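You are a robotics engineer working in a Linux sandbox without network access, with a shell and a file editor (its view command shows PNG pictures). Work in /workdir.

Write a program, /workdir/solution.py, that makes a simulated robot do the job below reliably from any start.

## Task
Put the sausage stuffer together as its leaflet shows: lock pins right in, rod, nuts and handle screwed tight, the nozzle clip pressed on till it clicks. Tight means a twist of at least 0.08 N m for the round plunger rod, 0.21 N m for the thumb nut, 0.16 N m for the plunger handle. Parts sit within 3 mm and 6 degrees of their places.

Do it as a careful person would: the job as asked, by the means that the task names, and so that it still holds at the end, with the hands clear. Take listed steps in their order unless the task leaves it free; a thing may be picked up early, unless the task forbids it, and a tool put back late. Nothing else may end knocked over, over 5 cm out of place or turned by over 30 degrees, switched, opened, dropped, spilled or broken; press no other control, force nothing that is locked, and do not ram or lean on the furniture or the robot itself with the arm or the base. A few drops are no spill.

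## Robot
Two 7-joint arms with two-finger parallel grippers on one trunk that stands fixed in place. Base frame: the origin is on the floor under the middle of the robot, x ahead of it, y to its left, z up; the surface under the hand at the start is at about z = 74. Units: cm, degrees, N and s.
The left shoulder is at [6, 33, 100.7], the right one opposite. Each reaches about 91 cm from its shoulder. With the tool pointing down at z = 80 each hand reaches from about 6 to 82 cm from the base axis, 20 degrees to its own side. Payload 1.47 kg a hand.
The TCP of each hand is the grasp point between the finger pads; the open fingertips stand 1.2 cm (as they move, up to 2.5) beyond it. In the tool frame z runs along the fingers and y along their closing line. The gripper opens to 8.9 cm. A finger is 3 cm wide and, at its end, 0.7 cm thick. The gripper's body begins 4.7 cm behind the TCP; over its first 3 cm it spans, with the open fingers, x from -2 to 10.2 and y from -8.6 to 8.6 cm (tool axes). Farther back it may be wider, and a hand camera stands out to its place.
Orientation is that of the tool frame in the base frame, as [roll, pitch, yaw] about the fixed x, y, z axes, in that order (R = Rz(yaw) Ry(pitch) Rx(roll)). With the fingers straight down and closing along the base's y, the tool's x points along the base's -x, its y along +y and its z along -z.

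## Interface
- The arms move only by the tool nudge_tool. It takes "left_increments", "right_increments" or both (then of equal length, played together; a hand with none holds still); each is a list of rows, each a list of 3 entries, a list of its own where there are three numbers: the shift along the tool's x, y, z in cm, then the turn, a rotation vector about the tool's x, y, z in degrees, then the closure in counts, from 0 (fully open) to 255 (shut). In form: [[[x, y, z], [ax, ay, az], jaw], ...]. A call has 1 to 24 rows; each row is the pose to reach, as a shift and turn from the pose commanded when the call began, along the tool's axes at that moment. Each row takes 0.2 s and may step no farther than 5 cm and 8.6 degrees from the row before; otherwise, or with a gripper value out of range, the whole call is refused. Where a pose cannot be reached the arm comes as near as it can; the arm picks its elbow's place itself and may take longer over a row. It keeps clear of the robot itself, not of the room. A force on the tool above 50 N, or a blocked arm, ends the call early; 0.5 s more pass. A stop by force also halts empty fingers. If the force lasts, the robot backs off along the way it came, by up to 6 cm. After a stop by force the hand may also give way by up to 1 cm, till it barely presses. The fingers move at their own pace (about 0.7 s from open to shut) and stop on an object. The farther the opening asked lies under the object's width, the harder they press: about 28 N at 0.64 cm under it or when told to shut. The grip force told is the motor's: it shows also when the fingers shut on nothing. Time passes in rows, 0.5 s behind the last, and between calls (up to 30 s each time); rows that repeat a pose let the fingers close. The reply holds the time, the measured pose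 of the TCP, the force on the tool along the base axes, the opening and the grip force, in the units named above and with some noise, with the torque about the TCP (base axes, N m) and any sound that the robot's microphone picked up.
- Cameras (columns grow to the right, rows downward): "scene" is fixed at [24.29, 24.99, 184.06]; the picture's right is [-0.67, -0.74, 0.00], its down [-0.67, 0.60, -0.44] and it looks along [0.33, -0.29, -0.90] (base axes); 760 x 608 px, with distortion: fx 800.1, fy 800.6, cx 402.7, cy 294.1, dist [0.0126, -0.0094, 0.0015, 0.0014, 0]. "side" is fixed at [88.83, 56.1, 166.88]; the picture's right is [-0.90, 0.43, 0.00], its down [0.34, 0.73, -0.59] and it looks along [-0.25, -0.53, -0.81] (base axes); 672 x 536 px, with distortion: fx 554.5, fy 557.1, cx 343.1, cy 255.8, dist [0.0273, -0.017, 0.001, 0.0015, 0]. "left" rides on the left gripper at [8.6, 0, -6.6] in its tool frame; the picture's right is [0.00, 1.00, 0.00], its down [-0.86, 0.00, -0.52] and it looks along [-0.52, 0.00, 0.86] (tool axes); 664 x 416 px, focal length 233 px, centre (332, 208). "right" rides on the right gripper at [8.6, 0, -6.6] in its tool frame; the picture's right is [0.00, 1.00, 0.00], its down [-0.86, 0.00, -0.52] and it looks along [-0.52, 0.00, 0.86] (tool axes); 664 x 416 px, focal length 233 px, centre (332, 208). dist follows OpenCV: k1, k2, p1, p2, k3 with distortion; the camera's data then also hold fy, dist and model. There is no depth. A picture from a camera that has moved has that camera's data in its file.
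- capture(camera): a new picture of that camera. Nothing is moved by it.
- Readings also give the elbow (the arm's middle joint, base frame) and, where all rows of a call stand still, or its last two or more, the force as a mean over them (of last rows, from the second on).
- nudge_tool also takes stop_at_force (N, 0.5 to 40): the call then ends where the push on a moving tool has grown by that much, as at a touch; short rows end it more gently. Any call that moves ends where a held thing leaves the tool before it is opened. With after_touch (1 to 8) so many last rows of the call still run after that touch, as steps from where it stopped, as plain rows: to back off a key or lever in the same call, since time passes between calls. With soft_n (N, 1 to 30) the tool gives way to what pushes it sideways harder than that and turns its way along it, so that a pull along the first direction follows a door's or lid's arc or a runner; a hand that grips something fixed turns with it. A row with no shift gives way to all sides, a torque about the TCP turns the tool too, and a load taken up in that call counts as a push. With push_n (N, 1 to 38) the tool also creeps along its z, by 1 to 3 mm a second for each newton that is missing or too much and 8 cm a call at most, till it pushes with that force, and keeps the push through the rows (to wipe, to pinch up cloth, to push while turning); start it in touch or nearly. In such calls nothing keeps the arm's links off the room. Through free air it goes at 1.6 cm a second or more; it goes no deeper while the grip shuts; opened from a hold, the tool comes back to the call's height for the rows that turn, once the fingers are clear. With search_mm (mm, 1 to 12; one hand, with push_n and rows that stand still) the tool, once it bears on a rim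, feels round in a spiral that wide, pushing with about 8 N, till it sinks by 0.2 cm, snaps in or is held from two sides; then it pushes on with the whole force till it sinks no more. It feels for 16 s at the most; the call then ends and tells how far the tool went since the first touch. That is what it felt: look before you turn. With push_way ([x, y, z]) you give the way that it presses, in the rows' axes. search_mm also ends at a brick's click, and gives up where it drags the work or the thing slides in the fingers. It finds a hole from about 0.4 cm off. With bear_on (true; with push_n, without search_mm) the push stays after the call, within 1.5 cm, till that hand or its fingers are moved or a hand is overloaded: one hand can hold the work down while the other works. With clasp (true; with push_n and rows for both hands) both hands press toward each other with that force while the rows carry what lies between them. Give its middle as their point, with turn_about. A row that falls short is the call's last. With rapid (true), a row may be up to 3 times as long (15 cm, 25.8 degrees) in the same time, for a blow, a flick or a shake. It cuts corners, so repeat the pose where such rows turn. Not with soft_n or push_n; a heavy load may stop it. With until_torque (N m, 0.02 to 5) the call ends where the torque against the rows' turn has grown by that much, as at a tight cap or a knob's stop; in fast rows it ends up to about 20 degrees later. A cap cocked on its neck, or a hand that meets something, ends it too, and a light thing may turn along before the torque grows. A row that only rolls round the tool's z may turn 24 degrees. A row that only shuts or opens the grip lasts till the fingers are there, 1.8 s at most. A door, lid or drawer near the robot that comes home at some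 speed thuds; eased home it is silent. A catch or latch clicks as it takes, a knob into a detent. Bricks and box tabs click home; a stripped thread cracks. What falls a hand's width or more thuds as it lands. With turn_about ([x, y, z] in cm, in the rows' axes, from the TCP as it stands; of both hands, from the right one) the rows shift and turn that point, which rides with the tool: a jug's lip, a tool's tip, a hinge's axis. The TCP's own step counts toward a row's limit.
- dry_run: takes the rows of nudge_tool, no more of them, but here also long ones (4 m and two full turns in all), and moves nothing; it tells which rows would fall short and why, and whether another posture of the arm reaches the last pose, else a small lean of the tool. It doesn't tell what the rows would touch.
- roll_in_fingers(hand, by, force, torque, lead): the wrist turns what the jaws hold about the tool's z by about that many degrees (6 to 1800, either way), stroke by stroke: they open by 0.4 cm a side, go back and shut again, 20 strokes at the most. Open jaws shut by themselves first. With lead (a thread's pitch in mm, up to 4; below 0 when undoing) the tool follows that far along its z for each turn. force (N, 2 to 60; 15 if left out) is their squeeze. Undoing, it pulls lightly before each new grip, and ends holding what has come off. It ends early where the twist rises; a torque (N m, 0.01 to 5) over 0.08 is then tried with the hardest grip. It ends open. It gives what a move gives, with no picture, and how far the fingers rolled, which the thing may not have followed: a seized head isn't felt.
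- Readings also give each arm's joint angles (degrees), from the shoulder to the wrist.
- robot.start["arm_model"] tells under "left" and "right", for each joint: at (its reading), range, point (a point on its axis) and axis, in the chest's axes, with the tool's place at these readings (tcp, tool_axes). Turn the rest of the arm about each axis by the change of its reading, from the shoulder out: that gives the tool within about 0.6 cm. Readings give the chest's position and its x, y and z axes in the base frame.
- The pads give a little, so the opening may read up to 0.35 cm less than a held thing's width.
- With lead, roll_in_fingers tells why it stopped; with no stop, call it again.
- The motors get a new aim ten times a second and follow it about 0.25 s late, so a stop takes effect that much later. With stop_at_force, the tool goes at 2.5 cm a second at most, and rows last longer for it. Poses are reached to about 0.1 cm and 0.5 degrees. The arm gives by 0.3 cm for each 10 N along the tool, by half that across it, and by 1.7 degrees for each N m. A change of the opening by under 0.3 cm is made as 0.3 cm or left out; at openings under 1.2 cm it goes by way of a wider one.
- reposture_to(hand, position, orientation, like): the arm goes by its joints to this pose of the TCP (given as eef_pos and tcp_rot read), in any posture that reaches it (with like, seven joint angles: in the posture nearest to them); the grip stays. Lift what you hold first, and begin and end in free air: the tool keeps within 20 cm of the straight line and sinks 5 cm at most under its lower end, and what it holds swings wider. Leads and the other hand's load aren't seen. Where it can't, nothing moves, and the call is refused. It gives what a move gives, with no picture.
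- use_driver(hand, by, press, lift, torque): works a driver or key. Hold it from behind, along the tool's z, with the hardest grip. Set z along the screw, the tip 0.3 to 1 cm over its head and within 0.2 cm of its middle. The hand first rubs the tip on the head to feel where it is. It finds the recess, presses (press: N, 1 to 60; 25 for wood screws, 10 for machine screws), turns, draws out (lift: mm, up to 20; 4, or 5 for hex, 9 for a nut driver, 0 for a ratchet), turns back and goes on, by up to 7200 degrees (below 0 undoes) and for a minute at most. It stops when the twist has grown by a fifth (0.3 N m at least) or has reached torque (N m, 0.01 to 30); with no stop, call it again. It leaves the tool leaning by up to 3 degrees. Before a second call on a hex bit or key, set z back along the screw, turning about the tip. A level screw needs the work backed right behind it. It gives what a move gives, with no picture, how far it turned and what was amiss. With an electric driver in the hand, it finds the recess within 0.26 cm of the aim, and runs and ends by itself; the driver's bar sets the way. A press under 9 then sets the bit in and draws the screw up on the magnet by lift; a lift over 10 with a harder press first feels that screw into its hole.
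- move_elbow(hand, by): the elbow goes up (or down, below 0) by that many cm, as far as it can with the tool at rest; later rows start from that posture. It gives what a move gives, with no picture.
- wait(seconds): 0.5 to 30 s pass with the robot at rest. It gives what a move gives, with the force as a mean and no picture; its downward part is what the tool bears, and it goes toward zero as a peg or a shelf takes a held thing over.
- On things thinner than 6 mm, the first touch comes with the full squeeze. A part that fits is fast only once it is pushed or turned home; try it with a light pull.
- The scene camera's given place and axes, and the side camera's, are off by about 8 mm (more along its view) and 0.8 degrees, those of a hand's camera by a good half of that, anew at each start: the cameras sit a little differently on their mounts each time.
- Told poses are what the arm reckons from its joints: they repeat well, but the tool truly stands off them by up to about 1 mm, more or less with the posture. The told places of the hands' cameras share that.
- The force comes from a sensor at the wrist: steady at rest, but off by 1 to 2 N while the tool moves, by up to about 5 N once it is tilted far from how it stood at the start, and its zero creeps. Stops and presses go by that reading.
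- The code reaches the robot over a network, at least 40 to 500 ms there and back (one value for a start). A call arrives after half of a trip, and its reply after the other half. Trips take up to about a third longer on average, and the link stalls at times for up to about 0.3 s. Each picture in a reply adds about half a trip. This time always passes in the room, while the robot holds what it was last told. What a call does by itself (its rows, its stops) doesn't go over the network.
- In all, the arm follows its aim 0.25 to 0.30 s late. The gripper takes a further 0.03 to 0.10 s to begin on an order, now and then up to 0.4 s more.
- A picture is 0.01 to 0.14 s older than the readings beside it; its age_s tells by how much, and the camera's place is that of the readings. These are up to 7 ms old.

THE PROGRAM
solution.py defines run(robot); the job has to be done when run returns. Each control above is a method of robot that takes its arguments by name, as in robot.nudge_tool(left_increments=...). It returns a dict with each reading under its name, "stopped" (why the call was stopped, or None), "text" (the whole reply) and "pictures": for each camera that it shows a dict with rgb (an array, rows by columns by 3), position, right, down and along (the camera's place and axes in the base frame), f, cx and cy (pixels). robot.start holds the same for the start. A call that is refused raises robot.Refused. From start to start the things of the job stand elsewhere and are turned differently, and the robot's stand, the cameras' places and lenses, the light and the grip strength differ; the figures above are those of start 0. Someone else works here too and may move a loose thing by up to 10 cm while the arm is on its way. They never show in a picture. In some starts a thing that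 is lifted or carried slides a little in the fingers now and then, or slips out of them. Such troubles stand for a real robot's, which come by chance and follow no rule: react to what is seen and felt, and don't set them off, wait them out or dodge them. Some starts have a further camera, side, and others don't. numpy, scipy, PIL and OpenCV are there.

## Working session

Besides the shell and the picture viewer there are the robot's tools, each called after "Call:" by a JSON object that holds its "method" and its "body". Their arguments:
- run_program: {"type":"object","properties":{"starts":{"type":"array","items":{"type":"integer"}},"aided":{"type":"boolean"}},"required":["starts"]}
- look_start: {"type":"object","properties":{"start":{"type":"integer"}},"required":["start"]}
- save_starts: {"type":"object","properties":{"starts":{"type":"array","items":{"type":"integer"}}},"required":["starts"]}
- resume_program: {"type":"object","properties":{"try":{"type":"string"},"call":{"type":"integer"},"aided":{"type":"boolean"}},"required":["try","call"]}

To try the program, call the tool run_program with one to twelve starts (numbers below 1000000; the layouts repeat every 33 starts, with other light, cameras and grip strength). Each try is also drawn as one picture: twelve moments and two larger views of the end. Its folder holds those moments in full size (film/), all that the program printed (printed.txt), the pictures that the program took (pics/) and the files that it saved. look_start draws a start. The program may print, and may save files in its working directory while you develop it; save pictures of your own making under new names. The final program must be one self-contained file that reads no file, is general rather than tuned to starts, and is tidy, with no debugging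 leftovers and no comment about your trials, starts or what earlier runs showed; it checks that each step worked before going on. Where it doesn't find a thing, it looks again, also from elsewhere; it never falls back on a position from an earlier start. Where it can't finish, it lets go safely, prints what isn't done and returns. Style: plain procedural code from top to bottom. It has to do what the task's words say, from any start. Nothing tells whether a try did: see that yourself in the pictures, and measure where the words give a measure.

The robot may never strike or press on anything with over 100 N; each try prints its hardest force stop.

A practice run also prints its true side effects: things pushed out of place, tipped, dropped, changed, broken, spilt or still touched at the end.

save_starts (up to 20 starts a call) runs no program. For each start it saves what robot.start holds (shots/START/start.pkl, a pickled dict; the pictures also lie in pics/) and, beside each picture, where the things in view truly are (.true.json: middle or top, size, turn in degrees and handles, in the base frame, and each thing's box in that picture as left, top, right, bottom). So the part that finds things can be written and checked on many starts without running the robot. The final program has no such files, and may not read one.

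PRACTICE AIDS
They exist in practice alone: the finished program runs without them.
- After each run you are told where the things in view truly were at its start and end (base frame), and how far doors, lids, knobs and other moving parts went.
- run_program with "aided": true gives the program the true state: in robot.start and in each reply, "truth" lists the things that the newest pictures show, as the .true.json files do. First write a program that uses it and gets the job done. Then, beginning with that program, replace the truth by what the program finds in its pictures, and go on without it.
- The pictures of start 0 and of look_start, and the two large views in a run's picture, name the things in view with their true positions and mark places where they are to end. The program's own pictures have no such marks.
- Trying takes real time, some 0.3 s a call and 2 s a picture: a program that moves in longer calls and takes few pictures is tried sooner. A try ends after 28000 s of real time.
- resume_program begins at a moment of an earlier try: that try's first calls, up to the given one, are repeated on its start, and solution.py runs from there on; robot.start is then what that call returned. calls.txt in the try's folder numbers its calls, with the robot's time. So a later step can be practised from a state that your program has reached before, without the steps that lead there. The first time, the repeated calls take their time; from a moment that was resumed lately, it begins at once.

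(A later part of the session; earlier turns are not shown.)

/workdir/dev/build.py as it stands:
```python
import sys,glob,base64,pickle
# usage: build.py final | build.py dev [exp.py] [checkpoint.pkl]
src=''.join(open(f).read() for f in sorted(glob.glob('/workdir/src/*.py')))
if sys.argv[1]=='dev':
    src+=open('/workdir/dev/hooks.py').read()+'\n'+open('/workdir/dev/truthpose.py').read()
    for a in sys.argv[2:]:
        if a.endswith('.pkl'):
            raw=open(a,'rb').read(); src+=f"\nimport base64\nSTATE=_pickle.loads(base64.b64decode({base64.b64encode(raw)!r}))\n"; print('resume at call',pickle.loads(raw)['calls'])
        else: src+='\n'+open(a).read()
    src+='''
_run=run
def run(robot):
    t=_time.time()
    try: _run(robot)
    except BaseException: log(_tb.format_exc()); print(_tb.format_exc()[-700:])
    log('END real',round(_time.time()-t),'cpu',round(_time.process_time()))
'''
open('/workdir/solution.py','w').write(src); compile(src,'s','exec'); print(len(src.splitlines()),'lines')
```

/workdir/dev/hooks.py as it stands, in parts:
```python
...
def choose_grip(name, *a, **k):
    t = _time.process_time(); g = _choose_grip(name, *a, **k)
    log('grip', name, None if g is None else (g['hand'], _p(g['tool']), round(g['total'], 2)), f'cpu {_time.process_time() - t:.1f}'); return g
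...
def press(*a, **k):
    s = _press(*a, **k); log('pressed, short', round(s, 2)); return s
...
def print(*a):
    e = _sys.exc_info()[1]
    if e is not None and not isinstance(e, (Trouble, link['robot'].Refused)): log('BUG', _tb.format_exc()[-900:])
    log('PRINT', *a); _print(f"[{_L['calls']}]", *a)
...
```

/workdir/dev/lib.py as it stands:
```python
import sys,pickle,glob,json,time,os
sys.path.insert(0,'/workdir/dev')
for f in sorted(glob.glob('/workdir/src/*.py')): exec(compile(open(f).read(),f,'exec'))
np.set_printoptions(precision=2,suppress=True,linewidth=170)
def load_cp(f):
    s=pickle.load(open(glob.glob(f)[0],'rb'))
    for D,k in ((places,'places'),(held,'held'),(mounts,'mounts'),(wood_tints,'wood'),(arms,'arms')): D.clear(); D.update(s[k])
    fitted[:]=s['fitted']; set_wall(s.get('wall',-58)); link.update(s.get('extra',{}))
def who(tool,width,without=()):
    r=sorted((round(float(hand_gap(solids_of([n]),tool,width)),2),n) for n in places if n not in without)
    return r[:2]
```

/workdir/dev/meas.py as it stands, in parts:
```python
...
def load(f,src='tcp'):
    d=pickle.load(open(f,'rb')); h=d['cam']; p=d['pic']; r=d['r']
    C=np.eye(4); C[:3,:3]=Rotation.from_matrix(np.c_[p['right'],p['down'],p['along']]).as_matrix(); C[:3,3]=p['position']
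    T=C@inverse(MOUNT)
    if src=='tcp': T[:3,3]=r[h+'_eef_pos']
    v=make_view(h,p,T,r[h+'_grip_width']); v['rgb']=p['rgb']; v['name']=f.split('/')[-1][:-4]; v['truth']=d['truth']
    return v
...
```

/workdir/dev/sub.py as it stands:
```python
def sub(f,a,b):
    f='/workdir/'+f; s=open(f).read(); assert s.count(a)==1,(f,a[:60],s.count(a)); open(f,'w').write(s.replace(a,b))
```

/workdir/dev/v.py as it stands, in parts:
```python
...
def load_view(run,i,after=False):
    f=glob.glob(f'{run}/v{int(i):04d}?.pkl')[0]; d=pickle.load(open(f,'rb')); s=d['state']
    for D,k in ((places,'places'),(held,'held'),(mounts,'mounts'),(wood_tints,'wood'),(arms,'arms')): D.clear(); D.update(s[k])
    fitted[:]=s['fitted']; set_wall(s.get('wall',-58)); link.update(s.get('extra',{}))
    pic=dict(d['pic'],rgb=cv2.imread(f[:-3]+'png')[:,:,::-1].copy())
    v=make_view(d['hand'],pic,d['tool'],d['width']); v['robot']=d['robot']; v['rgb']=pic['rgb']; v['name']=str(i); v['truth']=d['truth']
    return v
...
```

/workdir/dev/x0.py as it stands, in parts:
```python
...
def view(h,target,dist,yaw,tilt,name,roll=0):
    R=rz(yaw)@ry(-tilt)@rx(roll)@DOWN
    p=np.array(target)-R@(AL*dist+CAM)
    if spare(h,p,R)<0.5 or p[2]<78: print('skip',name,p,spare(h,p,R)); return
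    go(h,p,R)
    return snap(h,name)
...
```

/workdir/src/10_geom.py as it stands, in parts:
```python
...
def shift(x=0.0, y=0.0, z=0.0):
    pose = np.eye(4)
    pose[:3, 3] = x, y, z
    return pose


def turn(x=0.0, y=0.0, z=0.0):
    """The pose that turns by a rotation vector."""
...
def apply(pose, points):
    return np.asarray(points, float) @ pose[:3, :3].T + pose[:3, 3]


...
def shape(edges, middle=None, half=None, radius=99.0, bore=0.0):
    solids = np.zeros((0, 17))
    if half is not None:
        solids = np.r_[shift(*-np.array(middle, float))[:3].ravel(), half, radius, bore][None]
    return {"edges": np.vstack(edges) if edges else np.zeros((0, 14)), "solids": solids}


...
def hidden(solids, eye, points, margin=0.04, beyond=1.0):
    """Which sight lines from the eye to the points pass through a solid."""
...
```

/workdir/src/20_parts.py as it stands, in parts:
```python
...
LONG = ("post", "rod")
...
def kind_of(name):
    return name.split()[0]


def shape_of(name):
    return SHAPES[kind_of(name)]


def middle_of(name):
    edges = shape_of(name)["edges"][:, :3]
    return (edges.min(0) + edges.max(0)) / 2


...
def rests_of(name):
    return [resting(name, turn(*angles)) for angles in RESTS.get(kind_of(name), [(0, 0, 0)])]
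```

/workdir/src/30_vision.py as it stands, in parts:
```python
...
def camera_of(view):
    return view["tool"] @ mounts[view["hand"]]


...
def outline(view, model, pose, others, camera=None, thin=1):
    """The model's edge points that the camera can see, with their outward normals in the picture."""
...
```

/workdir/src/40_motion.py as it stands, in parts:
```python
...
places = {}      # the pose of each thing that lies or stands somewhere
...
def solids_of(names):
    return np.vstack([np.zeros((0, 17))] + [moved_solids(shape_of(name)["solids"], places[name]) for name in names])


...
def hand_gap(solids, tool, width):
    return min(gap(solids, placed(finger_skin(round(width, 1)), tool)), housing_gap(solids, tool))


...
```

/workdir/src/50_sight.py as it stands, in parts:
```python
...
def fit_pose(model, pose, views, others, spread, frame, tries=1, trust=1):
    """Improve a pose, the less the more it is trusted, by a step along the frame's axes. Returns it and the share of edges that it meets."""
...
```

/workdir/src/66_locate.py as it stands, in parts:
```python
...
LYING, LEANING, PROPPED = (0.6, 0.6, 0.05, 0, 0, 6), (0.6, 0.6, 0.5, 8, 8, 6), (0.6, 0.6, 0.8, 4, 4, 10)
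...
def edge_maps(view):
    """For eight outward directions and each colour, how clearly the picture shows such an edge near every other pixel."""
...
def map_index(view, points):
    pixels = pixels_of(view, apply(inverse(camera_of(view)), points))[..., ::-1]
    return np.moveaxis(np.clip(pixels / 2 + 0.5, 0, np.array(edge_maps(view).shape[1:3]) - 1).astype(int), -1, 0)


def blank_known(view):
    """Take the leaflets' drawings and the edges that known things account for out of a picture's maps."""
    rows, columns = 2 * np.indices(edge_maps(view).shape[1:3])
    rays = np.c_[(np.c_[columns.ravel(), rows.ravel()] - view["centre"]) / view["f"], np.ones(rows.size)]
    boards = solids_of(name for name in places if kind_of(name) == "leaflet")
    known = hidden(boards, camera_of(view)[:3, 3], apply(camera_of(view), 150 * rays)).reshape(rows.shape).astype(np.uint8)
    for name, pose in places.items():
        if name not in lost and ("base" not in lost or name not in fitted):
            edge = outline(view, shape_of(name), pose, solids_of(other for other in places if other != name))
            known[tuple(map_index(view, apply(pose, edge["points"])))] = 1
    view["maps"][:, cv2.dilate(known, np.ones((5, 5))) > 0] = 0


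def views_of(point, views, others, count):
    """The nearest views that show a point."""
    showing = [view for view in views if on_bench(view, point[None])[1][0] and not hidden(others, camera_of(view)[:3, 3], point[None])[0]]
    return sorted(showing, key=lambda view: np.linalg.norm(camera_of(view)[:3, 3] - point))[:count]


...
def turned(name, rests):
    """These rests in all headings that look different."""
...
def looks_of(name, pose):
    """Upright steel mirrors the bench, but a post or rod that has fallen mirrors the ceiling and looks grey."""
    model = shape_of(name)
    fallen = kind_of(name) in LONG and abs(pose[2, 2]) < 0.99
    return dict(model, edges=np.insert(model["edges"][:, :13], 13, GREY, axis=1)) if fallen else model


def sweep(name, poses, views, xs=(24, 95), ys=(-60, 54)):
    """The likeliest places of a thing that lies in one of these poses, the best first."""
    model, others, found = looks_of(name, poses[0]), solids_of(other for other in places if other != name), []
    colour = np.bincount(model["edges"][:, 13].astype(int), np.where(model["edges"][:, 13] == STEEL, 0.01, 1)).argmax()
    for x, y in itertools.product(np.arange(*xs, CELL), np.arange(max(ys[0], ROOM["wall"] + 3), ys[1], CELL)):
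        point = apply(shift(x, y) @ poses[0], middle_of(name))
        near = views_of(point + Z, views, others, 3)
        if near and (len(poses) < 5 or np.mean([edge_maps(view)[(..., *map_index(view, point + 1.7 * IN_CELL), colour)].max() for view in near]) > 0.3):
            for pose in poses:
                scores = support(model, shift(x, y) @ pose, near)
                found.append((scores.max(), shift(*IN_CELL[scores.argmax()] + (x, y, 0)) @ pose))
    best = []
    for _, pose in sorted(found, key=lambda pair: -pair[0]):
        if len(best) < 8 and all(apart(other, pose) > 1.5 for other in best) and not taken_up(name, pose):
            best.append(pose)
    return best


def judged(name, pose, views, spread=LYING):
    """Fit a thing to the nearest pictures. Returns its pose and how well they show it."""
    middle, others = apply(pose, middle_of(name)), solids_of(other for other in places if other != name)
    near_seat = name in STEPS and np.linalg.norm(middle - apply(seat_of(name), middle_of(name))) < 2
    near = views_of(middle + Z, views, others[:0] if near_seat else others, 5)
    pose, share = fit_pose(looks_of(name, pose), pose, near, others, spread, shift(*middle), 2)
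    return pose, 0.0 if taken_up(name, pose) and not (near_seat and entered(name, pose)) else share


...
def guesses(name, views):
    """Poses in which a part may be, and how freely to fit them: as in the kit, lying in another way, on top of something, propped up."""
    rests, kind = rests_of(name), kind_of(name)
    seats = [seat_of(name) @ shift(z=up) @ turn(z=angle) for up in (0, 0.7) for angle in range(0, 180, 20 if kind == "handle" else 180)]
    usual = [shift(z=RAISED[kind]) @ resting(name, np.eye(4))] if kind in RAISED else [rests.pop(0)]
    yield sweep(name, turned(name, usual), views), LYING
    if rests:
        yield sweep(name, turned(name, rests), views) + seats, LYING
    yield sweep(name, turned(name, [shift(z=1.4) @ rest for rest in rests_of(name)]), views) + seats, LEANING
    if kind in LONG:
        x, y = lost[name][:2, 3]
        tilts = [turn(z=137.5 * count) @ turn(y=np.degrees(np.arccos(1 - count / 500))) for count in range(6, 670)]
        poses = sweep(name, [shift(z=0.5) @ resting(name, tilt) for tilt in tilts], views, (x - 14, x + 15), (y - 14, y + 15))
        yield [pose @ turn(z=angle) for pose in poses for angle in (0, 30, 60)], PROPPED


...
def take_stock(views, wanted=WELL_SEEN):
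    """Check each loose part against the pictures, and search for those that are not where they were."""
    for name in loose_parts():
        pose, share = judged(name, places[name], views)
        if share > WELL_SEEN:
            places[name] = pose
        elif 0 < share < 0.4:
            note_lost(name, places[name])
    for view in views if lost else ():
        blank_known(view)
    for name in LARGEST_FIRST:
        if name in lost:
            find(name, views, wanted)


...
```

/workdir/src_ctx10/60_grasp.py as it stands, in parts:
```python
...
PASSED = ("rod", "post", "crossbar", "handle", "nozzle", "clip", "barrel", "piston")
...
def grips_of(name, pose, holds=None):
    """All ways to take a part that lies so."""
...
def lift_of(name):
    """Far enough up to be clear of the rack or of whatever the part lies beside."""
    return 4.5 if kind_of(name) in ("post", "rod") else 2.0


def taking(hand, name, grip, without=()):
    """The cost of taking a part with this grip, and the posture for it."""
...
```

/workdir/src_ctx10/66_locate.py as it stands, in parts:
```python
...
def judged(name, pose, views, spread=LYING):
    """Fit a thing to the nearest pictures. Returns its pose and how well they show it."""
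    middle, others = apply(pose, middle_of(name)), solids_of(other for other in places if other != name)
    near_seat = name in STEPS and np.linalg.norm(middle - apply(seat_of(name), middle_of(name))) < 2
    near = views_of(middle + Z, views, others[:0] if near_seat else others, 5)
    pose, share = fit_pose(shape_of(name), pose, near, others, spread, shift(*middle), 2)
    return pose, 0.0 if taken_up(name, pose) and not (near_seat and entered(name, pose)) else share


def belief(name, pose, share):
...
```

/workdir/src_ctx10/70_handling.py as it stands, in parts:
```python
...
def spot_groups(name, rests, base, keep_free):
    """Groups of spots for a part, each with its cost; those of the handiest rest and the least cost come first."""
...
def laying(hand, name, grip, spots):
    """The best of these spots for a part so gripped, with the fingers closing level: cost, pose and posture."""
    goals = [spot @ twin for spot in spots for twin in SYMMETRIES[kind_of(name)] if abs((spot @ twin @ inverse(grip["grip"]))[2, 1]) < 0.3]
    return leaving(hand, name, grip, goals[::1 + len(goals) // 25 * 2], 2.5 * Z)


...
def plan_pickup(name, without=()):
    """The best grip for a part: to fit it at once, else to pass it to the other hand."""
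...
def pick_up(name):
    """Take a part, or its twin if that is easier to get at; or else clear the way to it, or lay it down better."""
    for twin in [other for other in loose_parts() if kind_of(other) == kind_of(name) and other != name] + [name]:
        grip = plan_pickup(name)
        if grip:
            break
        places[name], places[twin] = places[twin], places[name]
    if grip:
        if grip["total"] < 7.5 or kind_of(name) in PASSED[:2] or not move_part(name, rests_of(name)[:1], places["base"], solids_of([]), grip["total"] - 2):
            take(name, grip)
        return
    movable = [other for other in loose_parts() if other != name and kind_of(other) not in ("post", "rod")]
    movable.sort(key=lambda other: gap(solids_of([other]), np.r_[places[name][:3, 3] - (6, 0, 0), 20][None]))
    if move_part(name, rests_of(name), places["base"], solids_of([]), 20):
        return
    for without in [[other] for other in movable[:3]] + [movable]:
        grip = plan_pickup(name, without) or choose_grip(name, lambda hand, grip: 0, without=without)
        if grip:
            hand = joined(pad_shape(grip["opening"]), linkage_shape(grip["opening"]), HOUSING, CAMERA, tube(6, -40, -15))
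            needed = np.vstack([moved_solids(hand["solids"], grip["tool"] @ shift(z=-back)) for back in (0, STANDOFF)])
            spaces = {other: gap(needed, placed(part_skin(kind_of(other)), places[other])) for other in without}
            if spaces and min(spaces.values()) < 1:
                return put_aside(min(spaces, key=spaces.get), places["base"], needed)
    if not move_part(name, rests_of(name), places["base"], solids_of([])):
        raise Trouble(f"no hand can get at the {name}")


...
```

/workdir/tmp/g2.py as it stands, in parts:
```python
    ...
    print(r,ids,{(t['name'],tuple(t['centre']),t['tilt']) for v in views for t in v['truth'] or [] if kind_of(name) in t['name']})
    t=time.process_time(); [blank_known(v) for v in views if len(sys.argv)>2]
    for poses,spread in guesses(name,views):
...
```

```bash
cd /workdir; cat > tmp/e.py <<'E'
exec(open('/workdir/dev/sub.py').read())
f='src/66_locate.py'
s=open(f).read(); a=s.index('def blank_known'); b=s.index('def views_of')
s=s[:a]+'''def unexplained(view):
    """The same view with the leaflets' drawings and the edges of known things left out of its maps."""
    rows, columns = 2 * np.indices(edge_maps(view).shape[1:3])
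    rays = np.c_[(np.c_[columns.ravel(), rows.ravel()] - view["centre"]) / view["f"], np.ones(rows.size)]
    boards = solids_of(name for name in places if kind_of(name) == "leaflet")
    known = hidden(boards, camera_of(view)[:3, 3], apply(camera_of(view), 150 * rays)).reshape(rows.shape).astype(np.uint8)
    for name, pose in places.items():
        edge = outline(view, shape_of(name), pose, solids_of(other for other in places if other != name))
        known[tuple(map_index(view, apply(pose, edge["points"])))] = 1
    return dict(view, maps=edge_maps(view) * (cv2.dilate(known, np.ones((5, 5))) == 0)[..., None])


'''+s[b:]
open(f,'w').write(s)
sub(f,'''    for view in views if lost else ():
        blank_known(view)
''','')
sub(f,'''    yield sweep(name, turned(name, usual), views), LYING
''','''    yield sweep(name, turned(name, usual), views), LYING
    views = [unexplained(view) for view in views] if kind in LONG else views
''')
sub(f,'''        yield [pose @ turn(z=angle) for pose in poses for angle in (0, 30, 60)], PROPPED''','''        yield [pose @ shift(z=along) @ turn(z=angle) for pose in poses for along in (-0.4, 0.9) for angle in (0, 45)], PROPPED''')
sub(f,'if len(best) < 8 and all','if len(best) < 8 + len(poses) // 60 and all')
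sub(f,'''    pose, share = fit_pose(looks_of(name, pose), pose, near, others, spread, shift(*middle), 2)
''','''    pose, share = fit_pose(shape_of(name), pose, near, others, spread, shift(*middle), 2)
    if looks_of(name, pose) is not shape_of(name):
        share = min(share, 1.6 * fit_pose(looks_of(name, pose), pose, near, others, np.zeros(6), pose)[1])
''')
sub('src/60_grasp.py','kind_of(name) in ("post", "rod")','kind_of(name) in LONG')
sub('src/70_handling.py','kind_of(other) not in ("post", "rod")','kind_of(other) not in LONG')
sub('src/70_handling.py','kind_of(name) in PASSED[:2]','kind_of(name) in LONG')
E
python3 tmp/e.py; sed -i 's/; \[blank_known(v) for v in views if len(sys.argv)>2\]//' tmp/g2.py; export OMP_NUM_THREADS=1 OPENBLAS_NUM_THREADS=1; (python3 tmp/g2.py ace > tmp/o1 2>&1 & python3 tmp/g2.py bd > tmp/o2 2>&1; wait); cat tmp/o1 tmp/o2
```

```text
043_start15 [292, 294, 296, 298, 302, 304, 306, 308] {('square post', (60.2, -6.5, 85.0), 0), ('square post', (61.5, 8.8, 84.7), 20)}
  17 [(7, 0.5, [62.5, -5.6, 84.3], 0), (5, 0.43, [62.5, -6.2, 84.3], 0), (1, 0.38, [62.5, -5.4, 84.3], 0)]
  28 [(10, 0.37, [60.6, 9.2, 85.8], 0), (9, 0.37, [60.7, 9.3, 85.1], 0), (2, 0.28, [68.3, 55.8, 74.7], 90)]
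  42 [(10, 0.38, [60.9, 9.4, 85.4], 7), (9, 0.37, [60.9, 9.3, 85.2], 7), (8, 0.35, [65.9, 55.3, 76.5], 91)]
  66 [(46, 0.84, [61.5, 8.8, 84.8], 20), (47, 0.82, [61.5, 8.8, 84.8], 20), (27, 0.82, [61.5, 8.8, 84.8], 20)]
041_start1 [350, 352, 354, 356, 360, 362, 364, 366] {('square post', (54.3, 27.3, 74.7), 90), ('square post', (72.8, 38.3, 84.3), 0)}
  16 [(2, 0.46, [69.9, 36.5, 84.3], 0), (7, 0.37, [75.0, 37.8, 84.3], 0), (6, 0.35, [74.4, 40.4, 84.3], 0)]
  26 [(1, 0.82, [54.3, 27.3, 74.7], 90), (0, 0.78, [54.3, 27.3, 74.7], 90), (2, 0.68, [54.3, 27.1, 74.7], 90)]
042_start17 [182, 184, 186, 188, 192, 194, 196, 198] {('round plunger rod', (46.6, 23.0, 74.7), 90)}
  5 [(4, 0.64, [75.1, 31.9, 81.2], 0), (0, 0.6, [75.6, 31.9, 81.1], 0), (6, 0.55, [74.5, 21.4, 81.2], 0)]
  10 [(2, 0.75, [46.6, 23.1, 74.7], 90), (0, 0.74, [46.6, 23.1, 74.7], 90), (3, 0.66, [47.7, 23.3, 74.7], 90)]
037_start2 [190, 192, 194, 196, 200, 202, 204, 206] {('round plunger rod', (63.1, 12.6, 76.2), 90)}
  5 [(0, 0.5, [76.7, 37.7, 81.1], 0), (3, 0.5, [76.5, 40.3, 81.1], 0), (1, 0.44, [76.3, 36.3, 81.1], 0)]
  9 [(4, 0.37, [89.8, -48.1, 74.7], 90), (3, 0.36, [84.8, -48.2, 74.7], 90), (2, 0.35, [58.4, 12.6, 80.3], 0)]
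  15 [(1, 0.65, [62.8, 12.6, 75.9], 87), (0, 0.65, [62.8, 12.7, 76.0], 94), (3, 0.62, [63.0, 12.6, 76.1], 86)]
  42 [(1, 0.69, [62.9, 12.6, 75.8], 85), (0, 0.66, [62.8, 12.6, 75.9], 86), (25, 0.66, [63.1, 12.7, 75.9], 89)]
041_start15 [256, 258, 260, 262, 266, 268, 270, 272] {('round plunger rod', (77.6, 2.4, 74.7), 90)}
  4 [(5, 0.59, [74.3, 37.0, 81.2], 0), (0, 0.53, [76.8, 37.7, 81.2], 0), (7, 0.48, [75.1, 25.9, 81.1], 0)]
  8 [(1, 0.6, [78.1, 2.4, 74.7], 90), (0, 0.58, [77.9, 1.2, 74.7], 90), (6, 0.57, [78.0, 1.2, 74.7], 90)]
  13 [(3, 0.5, [29.8, -47.7, 76.0], 90), (2, 0.39, [65.9, 55.4, 76.7], 88), (7, 0.38, [66.1, 56.7, 76.5], 107)]
  41 [(42, 0.66, [77.5, 2.5, 75.4], 95), (43, 0.66, [77.5, 2.5, 75.5], 95), (65, 0.64, [76.7, 1.5, 76.1], 79)]
```

```bash
cd /workdir; cat > tmp/g5.py <<'E'
exec(open('/workdir/dev/v.py').read().split("if __name__")[0])
def lying(name,mid,head,tilt=90): return shift(*mid)@turn(z=head)@turn(y=tilt)@shift(*-middle_of(name))
cases=[('043_start15',308,'post 1',pickle.load(open('/workdir/tmp/lean.pkl','rb'))),('037_start2',206,'rod',lying('rod',(63.1,12.6,76.2),9)),('041_start15',272,'rod',lying('rod',(77.6,2.4,74.7),88))]
for r,last,name,pose in cases:
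    v=load_view('/workdir/runs/'+r,last)
    for n in list(places):
        if n.startswith('missing'): del places[n]
    places[name]=pose; t=time.process_time()
    g=choose_grip(name,lambda h,g:0); print(r,'any',g and (g['hand'],g['total'],g['tool'][:3,3],g['tool'][:3,2]))
    g=plan_pickup(name); print('  plan',g and (g['hand'],g['total'],g['tool'][:3,3],g['tool'][:3,2]),round(time.process_time()-t))
    if not g:
        for cost,spots in spot_groups(name,rests_of(name),places['base'],solids_of([])):
            g=choose_grip(name,lambda hand,grip: laying(hand,name,grip,spots)[0]); print('   move',cost,g and g['total'])
            if g and g['total']<9: break
E
time python3 tmp/g5.py
```

```text
043_start15 any None
  plan None 3
   move 4.6181707705142845 None
   move 4.6313775829900905 None
   move 4.9687683081893175 None
   move 3.3441399350942547 None
   move 3.6538959737918026 None
   move 3.923363830832072 None
   move 1.6982492301768901 None
   move 1.7412293607210234 None
   move 1.7902532735952414 None
037_start2 any ('left', np.float64(1.1696012626713506), array([67.36, 12.86, 77.74]), array([-0.04,  0.26, -0.97]))
  plan None 5
   move 27.295064141787154 1.2633303059265075
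041_start15 any None
  plan None 3
   move 22.999399300222144 None
   move 24.16190960112544 None
   move 27.481936025171755 None
   move 0.7474923343069214 None
   move 1.114651196871158 None
   move 1.7466226379851342 None
real	2m1.355s
user	2m0.209s
sys	0m0.231s
```

```bash
cd /workdir; cat > tmp/g6.py <<'E'
exec(open('/workdir/dev/v.py').read().split("if __name__")[0])
v=load_view('/workdir/runs/043_start15',308); places.pop('missing post 1',None)
name='post 1'; places[name]=pickle.load(open('/workdir/tmp/lean.pkl','rb')); print(places[name])
G=grips_of(name,places[name]); print(len(G))
for g in G:
    t=g['tool']
    if t[1,2]<-0.2:
        print(t[:3,3],t[:3,2],t[:3,0].round(1),round(g['cost'],1),who(t,g['opening'],[name]),round(hand_gap(solids_of([name]),t,g['opening']),2),who(shift(z=4.5)@t,1.4,[name])[0],taking('left',name,g)[0])
E
python3 tmp/g6.py | cut -c1-200 | head -48
```

```text
[[ 0.72  0.37 -0.59 82.26]
 [-0.57  0.8  -0.19  1.55]
 [ 0.41  0.47  0.78 73.71]
 [ 0.    0.    0.    1.  ]]
0
```

```bash
cd /workdir; python3 tmp/g3.py | head -3; sed -i 's/^for r,last,name,pose in cases:/for r,last,name,pose in cases[:1]:/' tmp/g5.py; python3 tmp/g5.py; cat tmp/f2.py; cat tmp/runfake.sh; cat tmp/drop.py
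```

```text
[60.02  1.68 74.05]
0.84 -100 60 [61.53  8.81 84.77] 19.72483652694347 -104.79398910792011 [ 0.98 -0.17  0.03]
0.84 -115 60 [61.53  8.8  84.77] 19.71826323099872 -104.81051935404933 [ 0.98 -0.18  0.03]
043_start15 any ('left', np.float64(0.4857592029363429), array([61.64,  9.5 , 85.19]), array([-0.06, -0.5 , -0.87]))
  plan ('left', np.float64(0.8429971634334203), array([61.64,  9.5 , 85.19]), array([-0.06, -0.5 , -0.87])) 0
exec(open('/workdir/dev/fake.py').read())
def screw_tight(hand,name):
    solids=np.vstack([obstacles(),arm_solids(OTHER[hand])]); q=arms[hand]['joints']
    g=min(hand_gap(solids,arms[hand]['pose']@turn(z=a),arms[hand]['width']+1.3) for a in range(0,360,15))
    if g<0.3: note('sweep',name,round(g,2))
    if name=='handle': glide(hand,shift(z=2.4)@arms[hand]['aim']); glide(hand,shift(z=-2.4)@arms[hand]['aim'])
def press_clip(hand): return hand
def start_thread(hand,name):
    goal,_=line_up(hand,name); bring(hand,shift(z=0.7)@goal,0.4); arms[hand]['threaded']=True
def close_views(*a): return []
def wrap(fn,f):
    old=globals()[fn]
    def new(*a,**k): f(*a,**k); return old(*a,**k)
    globals()[fn]=new
OUT=[]
wrap('take',lambda n,g: OUT.append(f"{n.replace(' ','')[:6]}:{g['hand'][0]}{g['total']:.0f}"))
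wrap('hand_over',lambda h,p: OUT.append(f">{p['total']:.0f}"))
wrap('put_down',lambda h,s: OUT.append("v"+held[h][0][:3]))
def find_lost(): pass
def dump(tag): pickle.dump({'places':places,'held':held,'mounts':mounts,'wood':{},'arms':arms,'fitted':fitted,'wall':ROOM['wall']},open(f'/workdir/tmp/{tag}.pkl','wb'))
_print=print
def print(*a,**k):
    if 'flush' in k: return _print(*a,**k)
    if not any(o.startswith('!') for o in OUT): dump(f"fail{link['n']}")
    OUT.append('!'+a[0][9:].replace('the ','')[:34]+'!')
def job(n):
    OUT.clear(); places.update(load_start(n)); t=time.process_time(); link['n']=n
    import signal; signal.signal(signal.SIGALRM,lambda *a:(_ for _ in ()).throw(KeyboardInterrupt())); signal.alarm(400)
    try: return job2(n,t)
    except KeyboardInterrupt: return f'{n} TIMEOUT '+' '.join(OUT)
    finally: signal.alarm(0)
def job2(n,t):
    link['now']='base'; keep_trying(bring_base_near); OUT.append('|%d,%d|'%tuple(places['base'][:2,3].round()))
    for name in STEPS:
        link['now']=name
        if not keep_trying(fit_part,name): OUT.append('FAIL '+name); break
    finish()
    return f"{n} cpu{time.process_time()-t:.0f} "+' '.join(o for o in OUT if not (o[:3] in('gas','pis','sea','rod','bar','pos','cro','nut','noz','han') and o[-1] in '012345' and o[-2] in 'lr'))+(' '+str(NOTES) if NOTES else '')
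if __name__=='__main__':
    from multiprocessing import Pool
    with Pool(2) as p:
        for r in p.imap_unordered(job,[int(a) for a in sys.argv[1:]] or range(33)): print(r,flush=True)
cd /workdir; OMP_NUM_THREADS=1 timeout 570 python3 tmp/f2.py "$@"
exec(open('/workdir/tmp/f2.py').read().split("if __name__")[0])
def case(c):
    n,name,angles,x,y,yaw=c
    OUT.clear(); places.update(load_start(n)); t=time.process_time(); link['n']=n; dead_ends.clear()
    goal=base_goal(); places['base']=goal
    for s in STEPS[:STEPS.index(name)]: places[s]=seat_of(s); fitted.append(s)
    for o in loose_parts():
        if o!=name and o in in_the_way(swept_by_base(goal),1): places[o]=shift(0,200)@places[o]
    for k in range(60):
        r=np.random.default_rng(k).normal(size=2)*k/4
        places[name]=shift(x+r[0],y+r[1])@turn(z=yaw)@resting(name,turn(*angles))
        if gap(solids_of(o for o in places if o!=name),placed(part_skin(kind_of(name)),places[name]))>0.3 and places[name][0,3]>32: break
    where=places[name][:2,3].round()
    import signal; signal.signal(signal.SIGALRM,lambda *a:(_ for _ in ()).throw(KeyboardInterrupt())); signal.alarm(400)
    link['now']=name
    try: ok=keep_trying(fit_part,name)
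    except KeyboardInterrupt: ok='TIMEOUT'
    signal.alarm(0)
    return f"{'ok  ' if ok is True else 'FAIL'} {n} {name} {angles} {where} {yaw} cpu{time.process_time()-t:.0f} "+' '.join(OUT)[:230]+(' '+str(NOTES)[:100] if NOTES else '')
if __name__=='__main__':
    rng=np.random.default_rng(int(sys.argv[3]) if len(sys.argv)>3 else 0)
    C=[(int(rng.integers(33)),name,a,rng.uniform(36,62),rng.uniform(-25,30),int(rng.integers(360))) for name,a in eval(sys.argv[1]) for _ in range(int(sys.argv[2]))]
    from multiprocessing import Pool
    with Pool(2) as p:
        for r in p.imap_unordered(case,C): print(r,flush=True)
```

```bash
cd /workdir; python3 - <<'E'
s=open('tmp/f2.py').read()
s=s.replace("OUT=[]\n","OUT=[]\n_press0=press\ndef press(*a): _press0(*a); return 0.0\n",1)
open('tmp/f2.py','w').write(s)
E
time bash tmp/runfake.sh 30 4 7 12; python3 dev/build.py dev
```

```text
30 cpu40 vnut vgas vcro |60,0| barrel:r6 pin1:l5 pin2:r4 >1 clip:l4
4 cpu61 pin1:l0 vpin pin2:r0 vpin vnut vnut |57,-3| barrel:r6 pin1:l4 pin2:r4 >1 clip:l3
7 cpu54 pin2:l0 vpin vnut vnut vgas |60,0| barrel:r6 pin1:l3 pin2:r5 >1 clip:l3
12 cpu53 pin2:l0 vpin vnut |57,4| barrel:r6 pin1:l4 pin2:r5 >1 clip:l0 vcli clip:l3
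2540 lines
real	1m55.274s
user	3m27.680s
sys	0m1.387s
```

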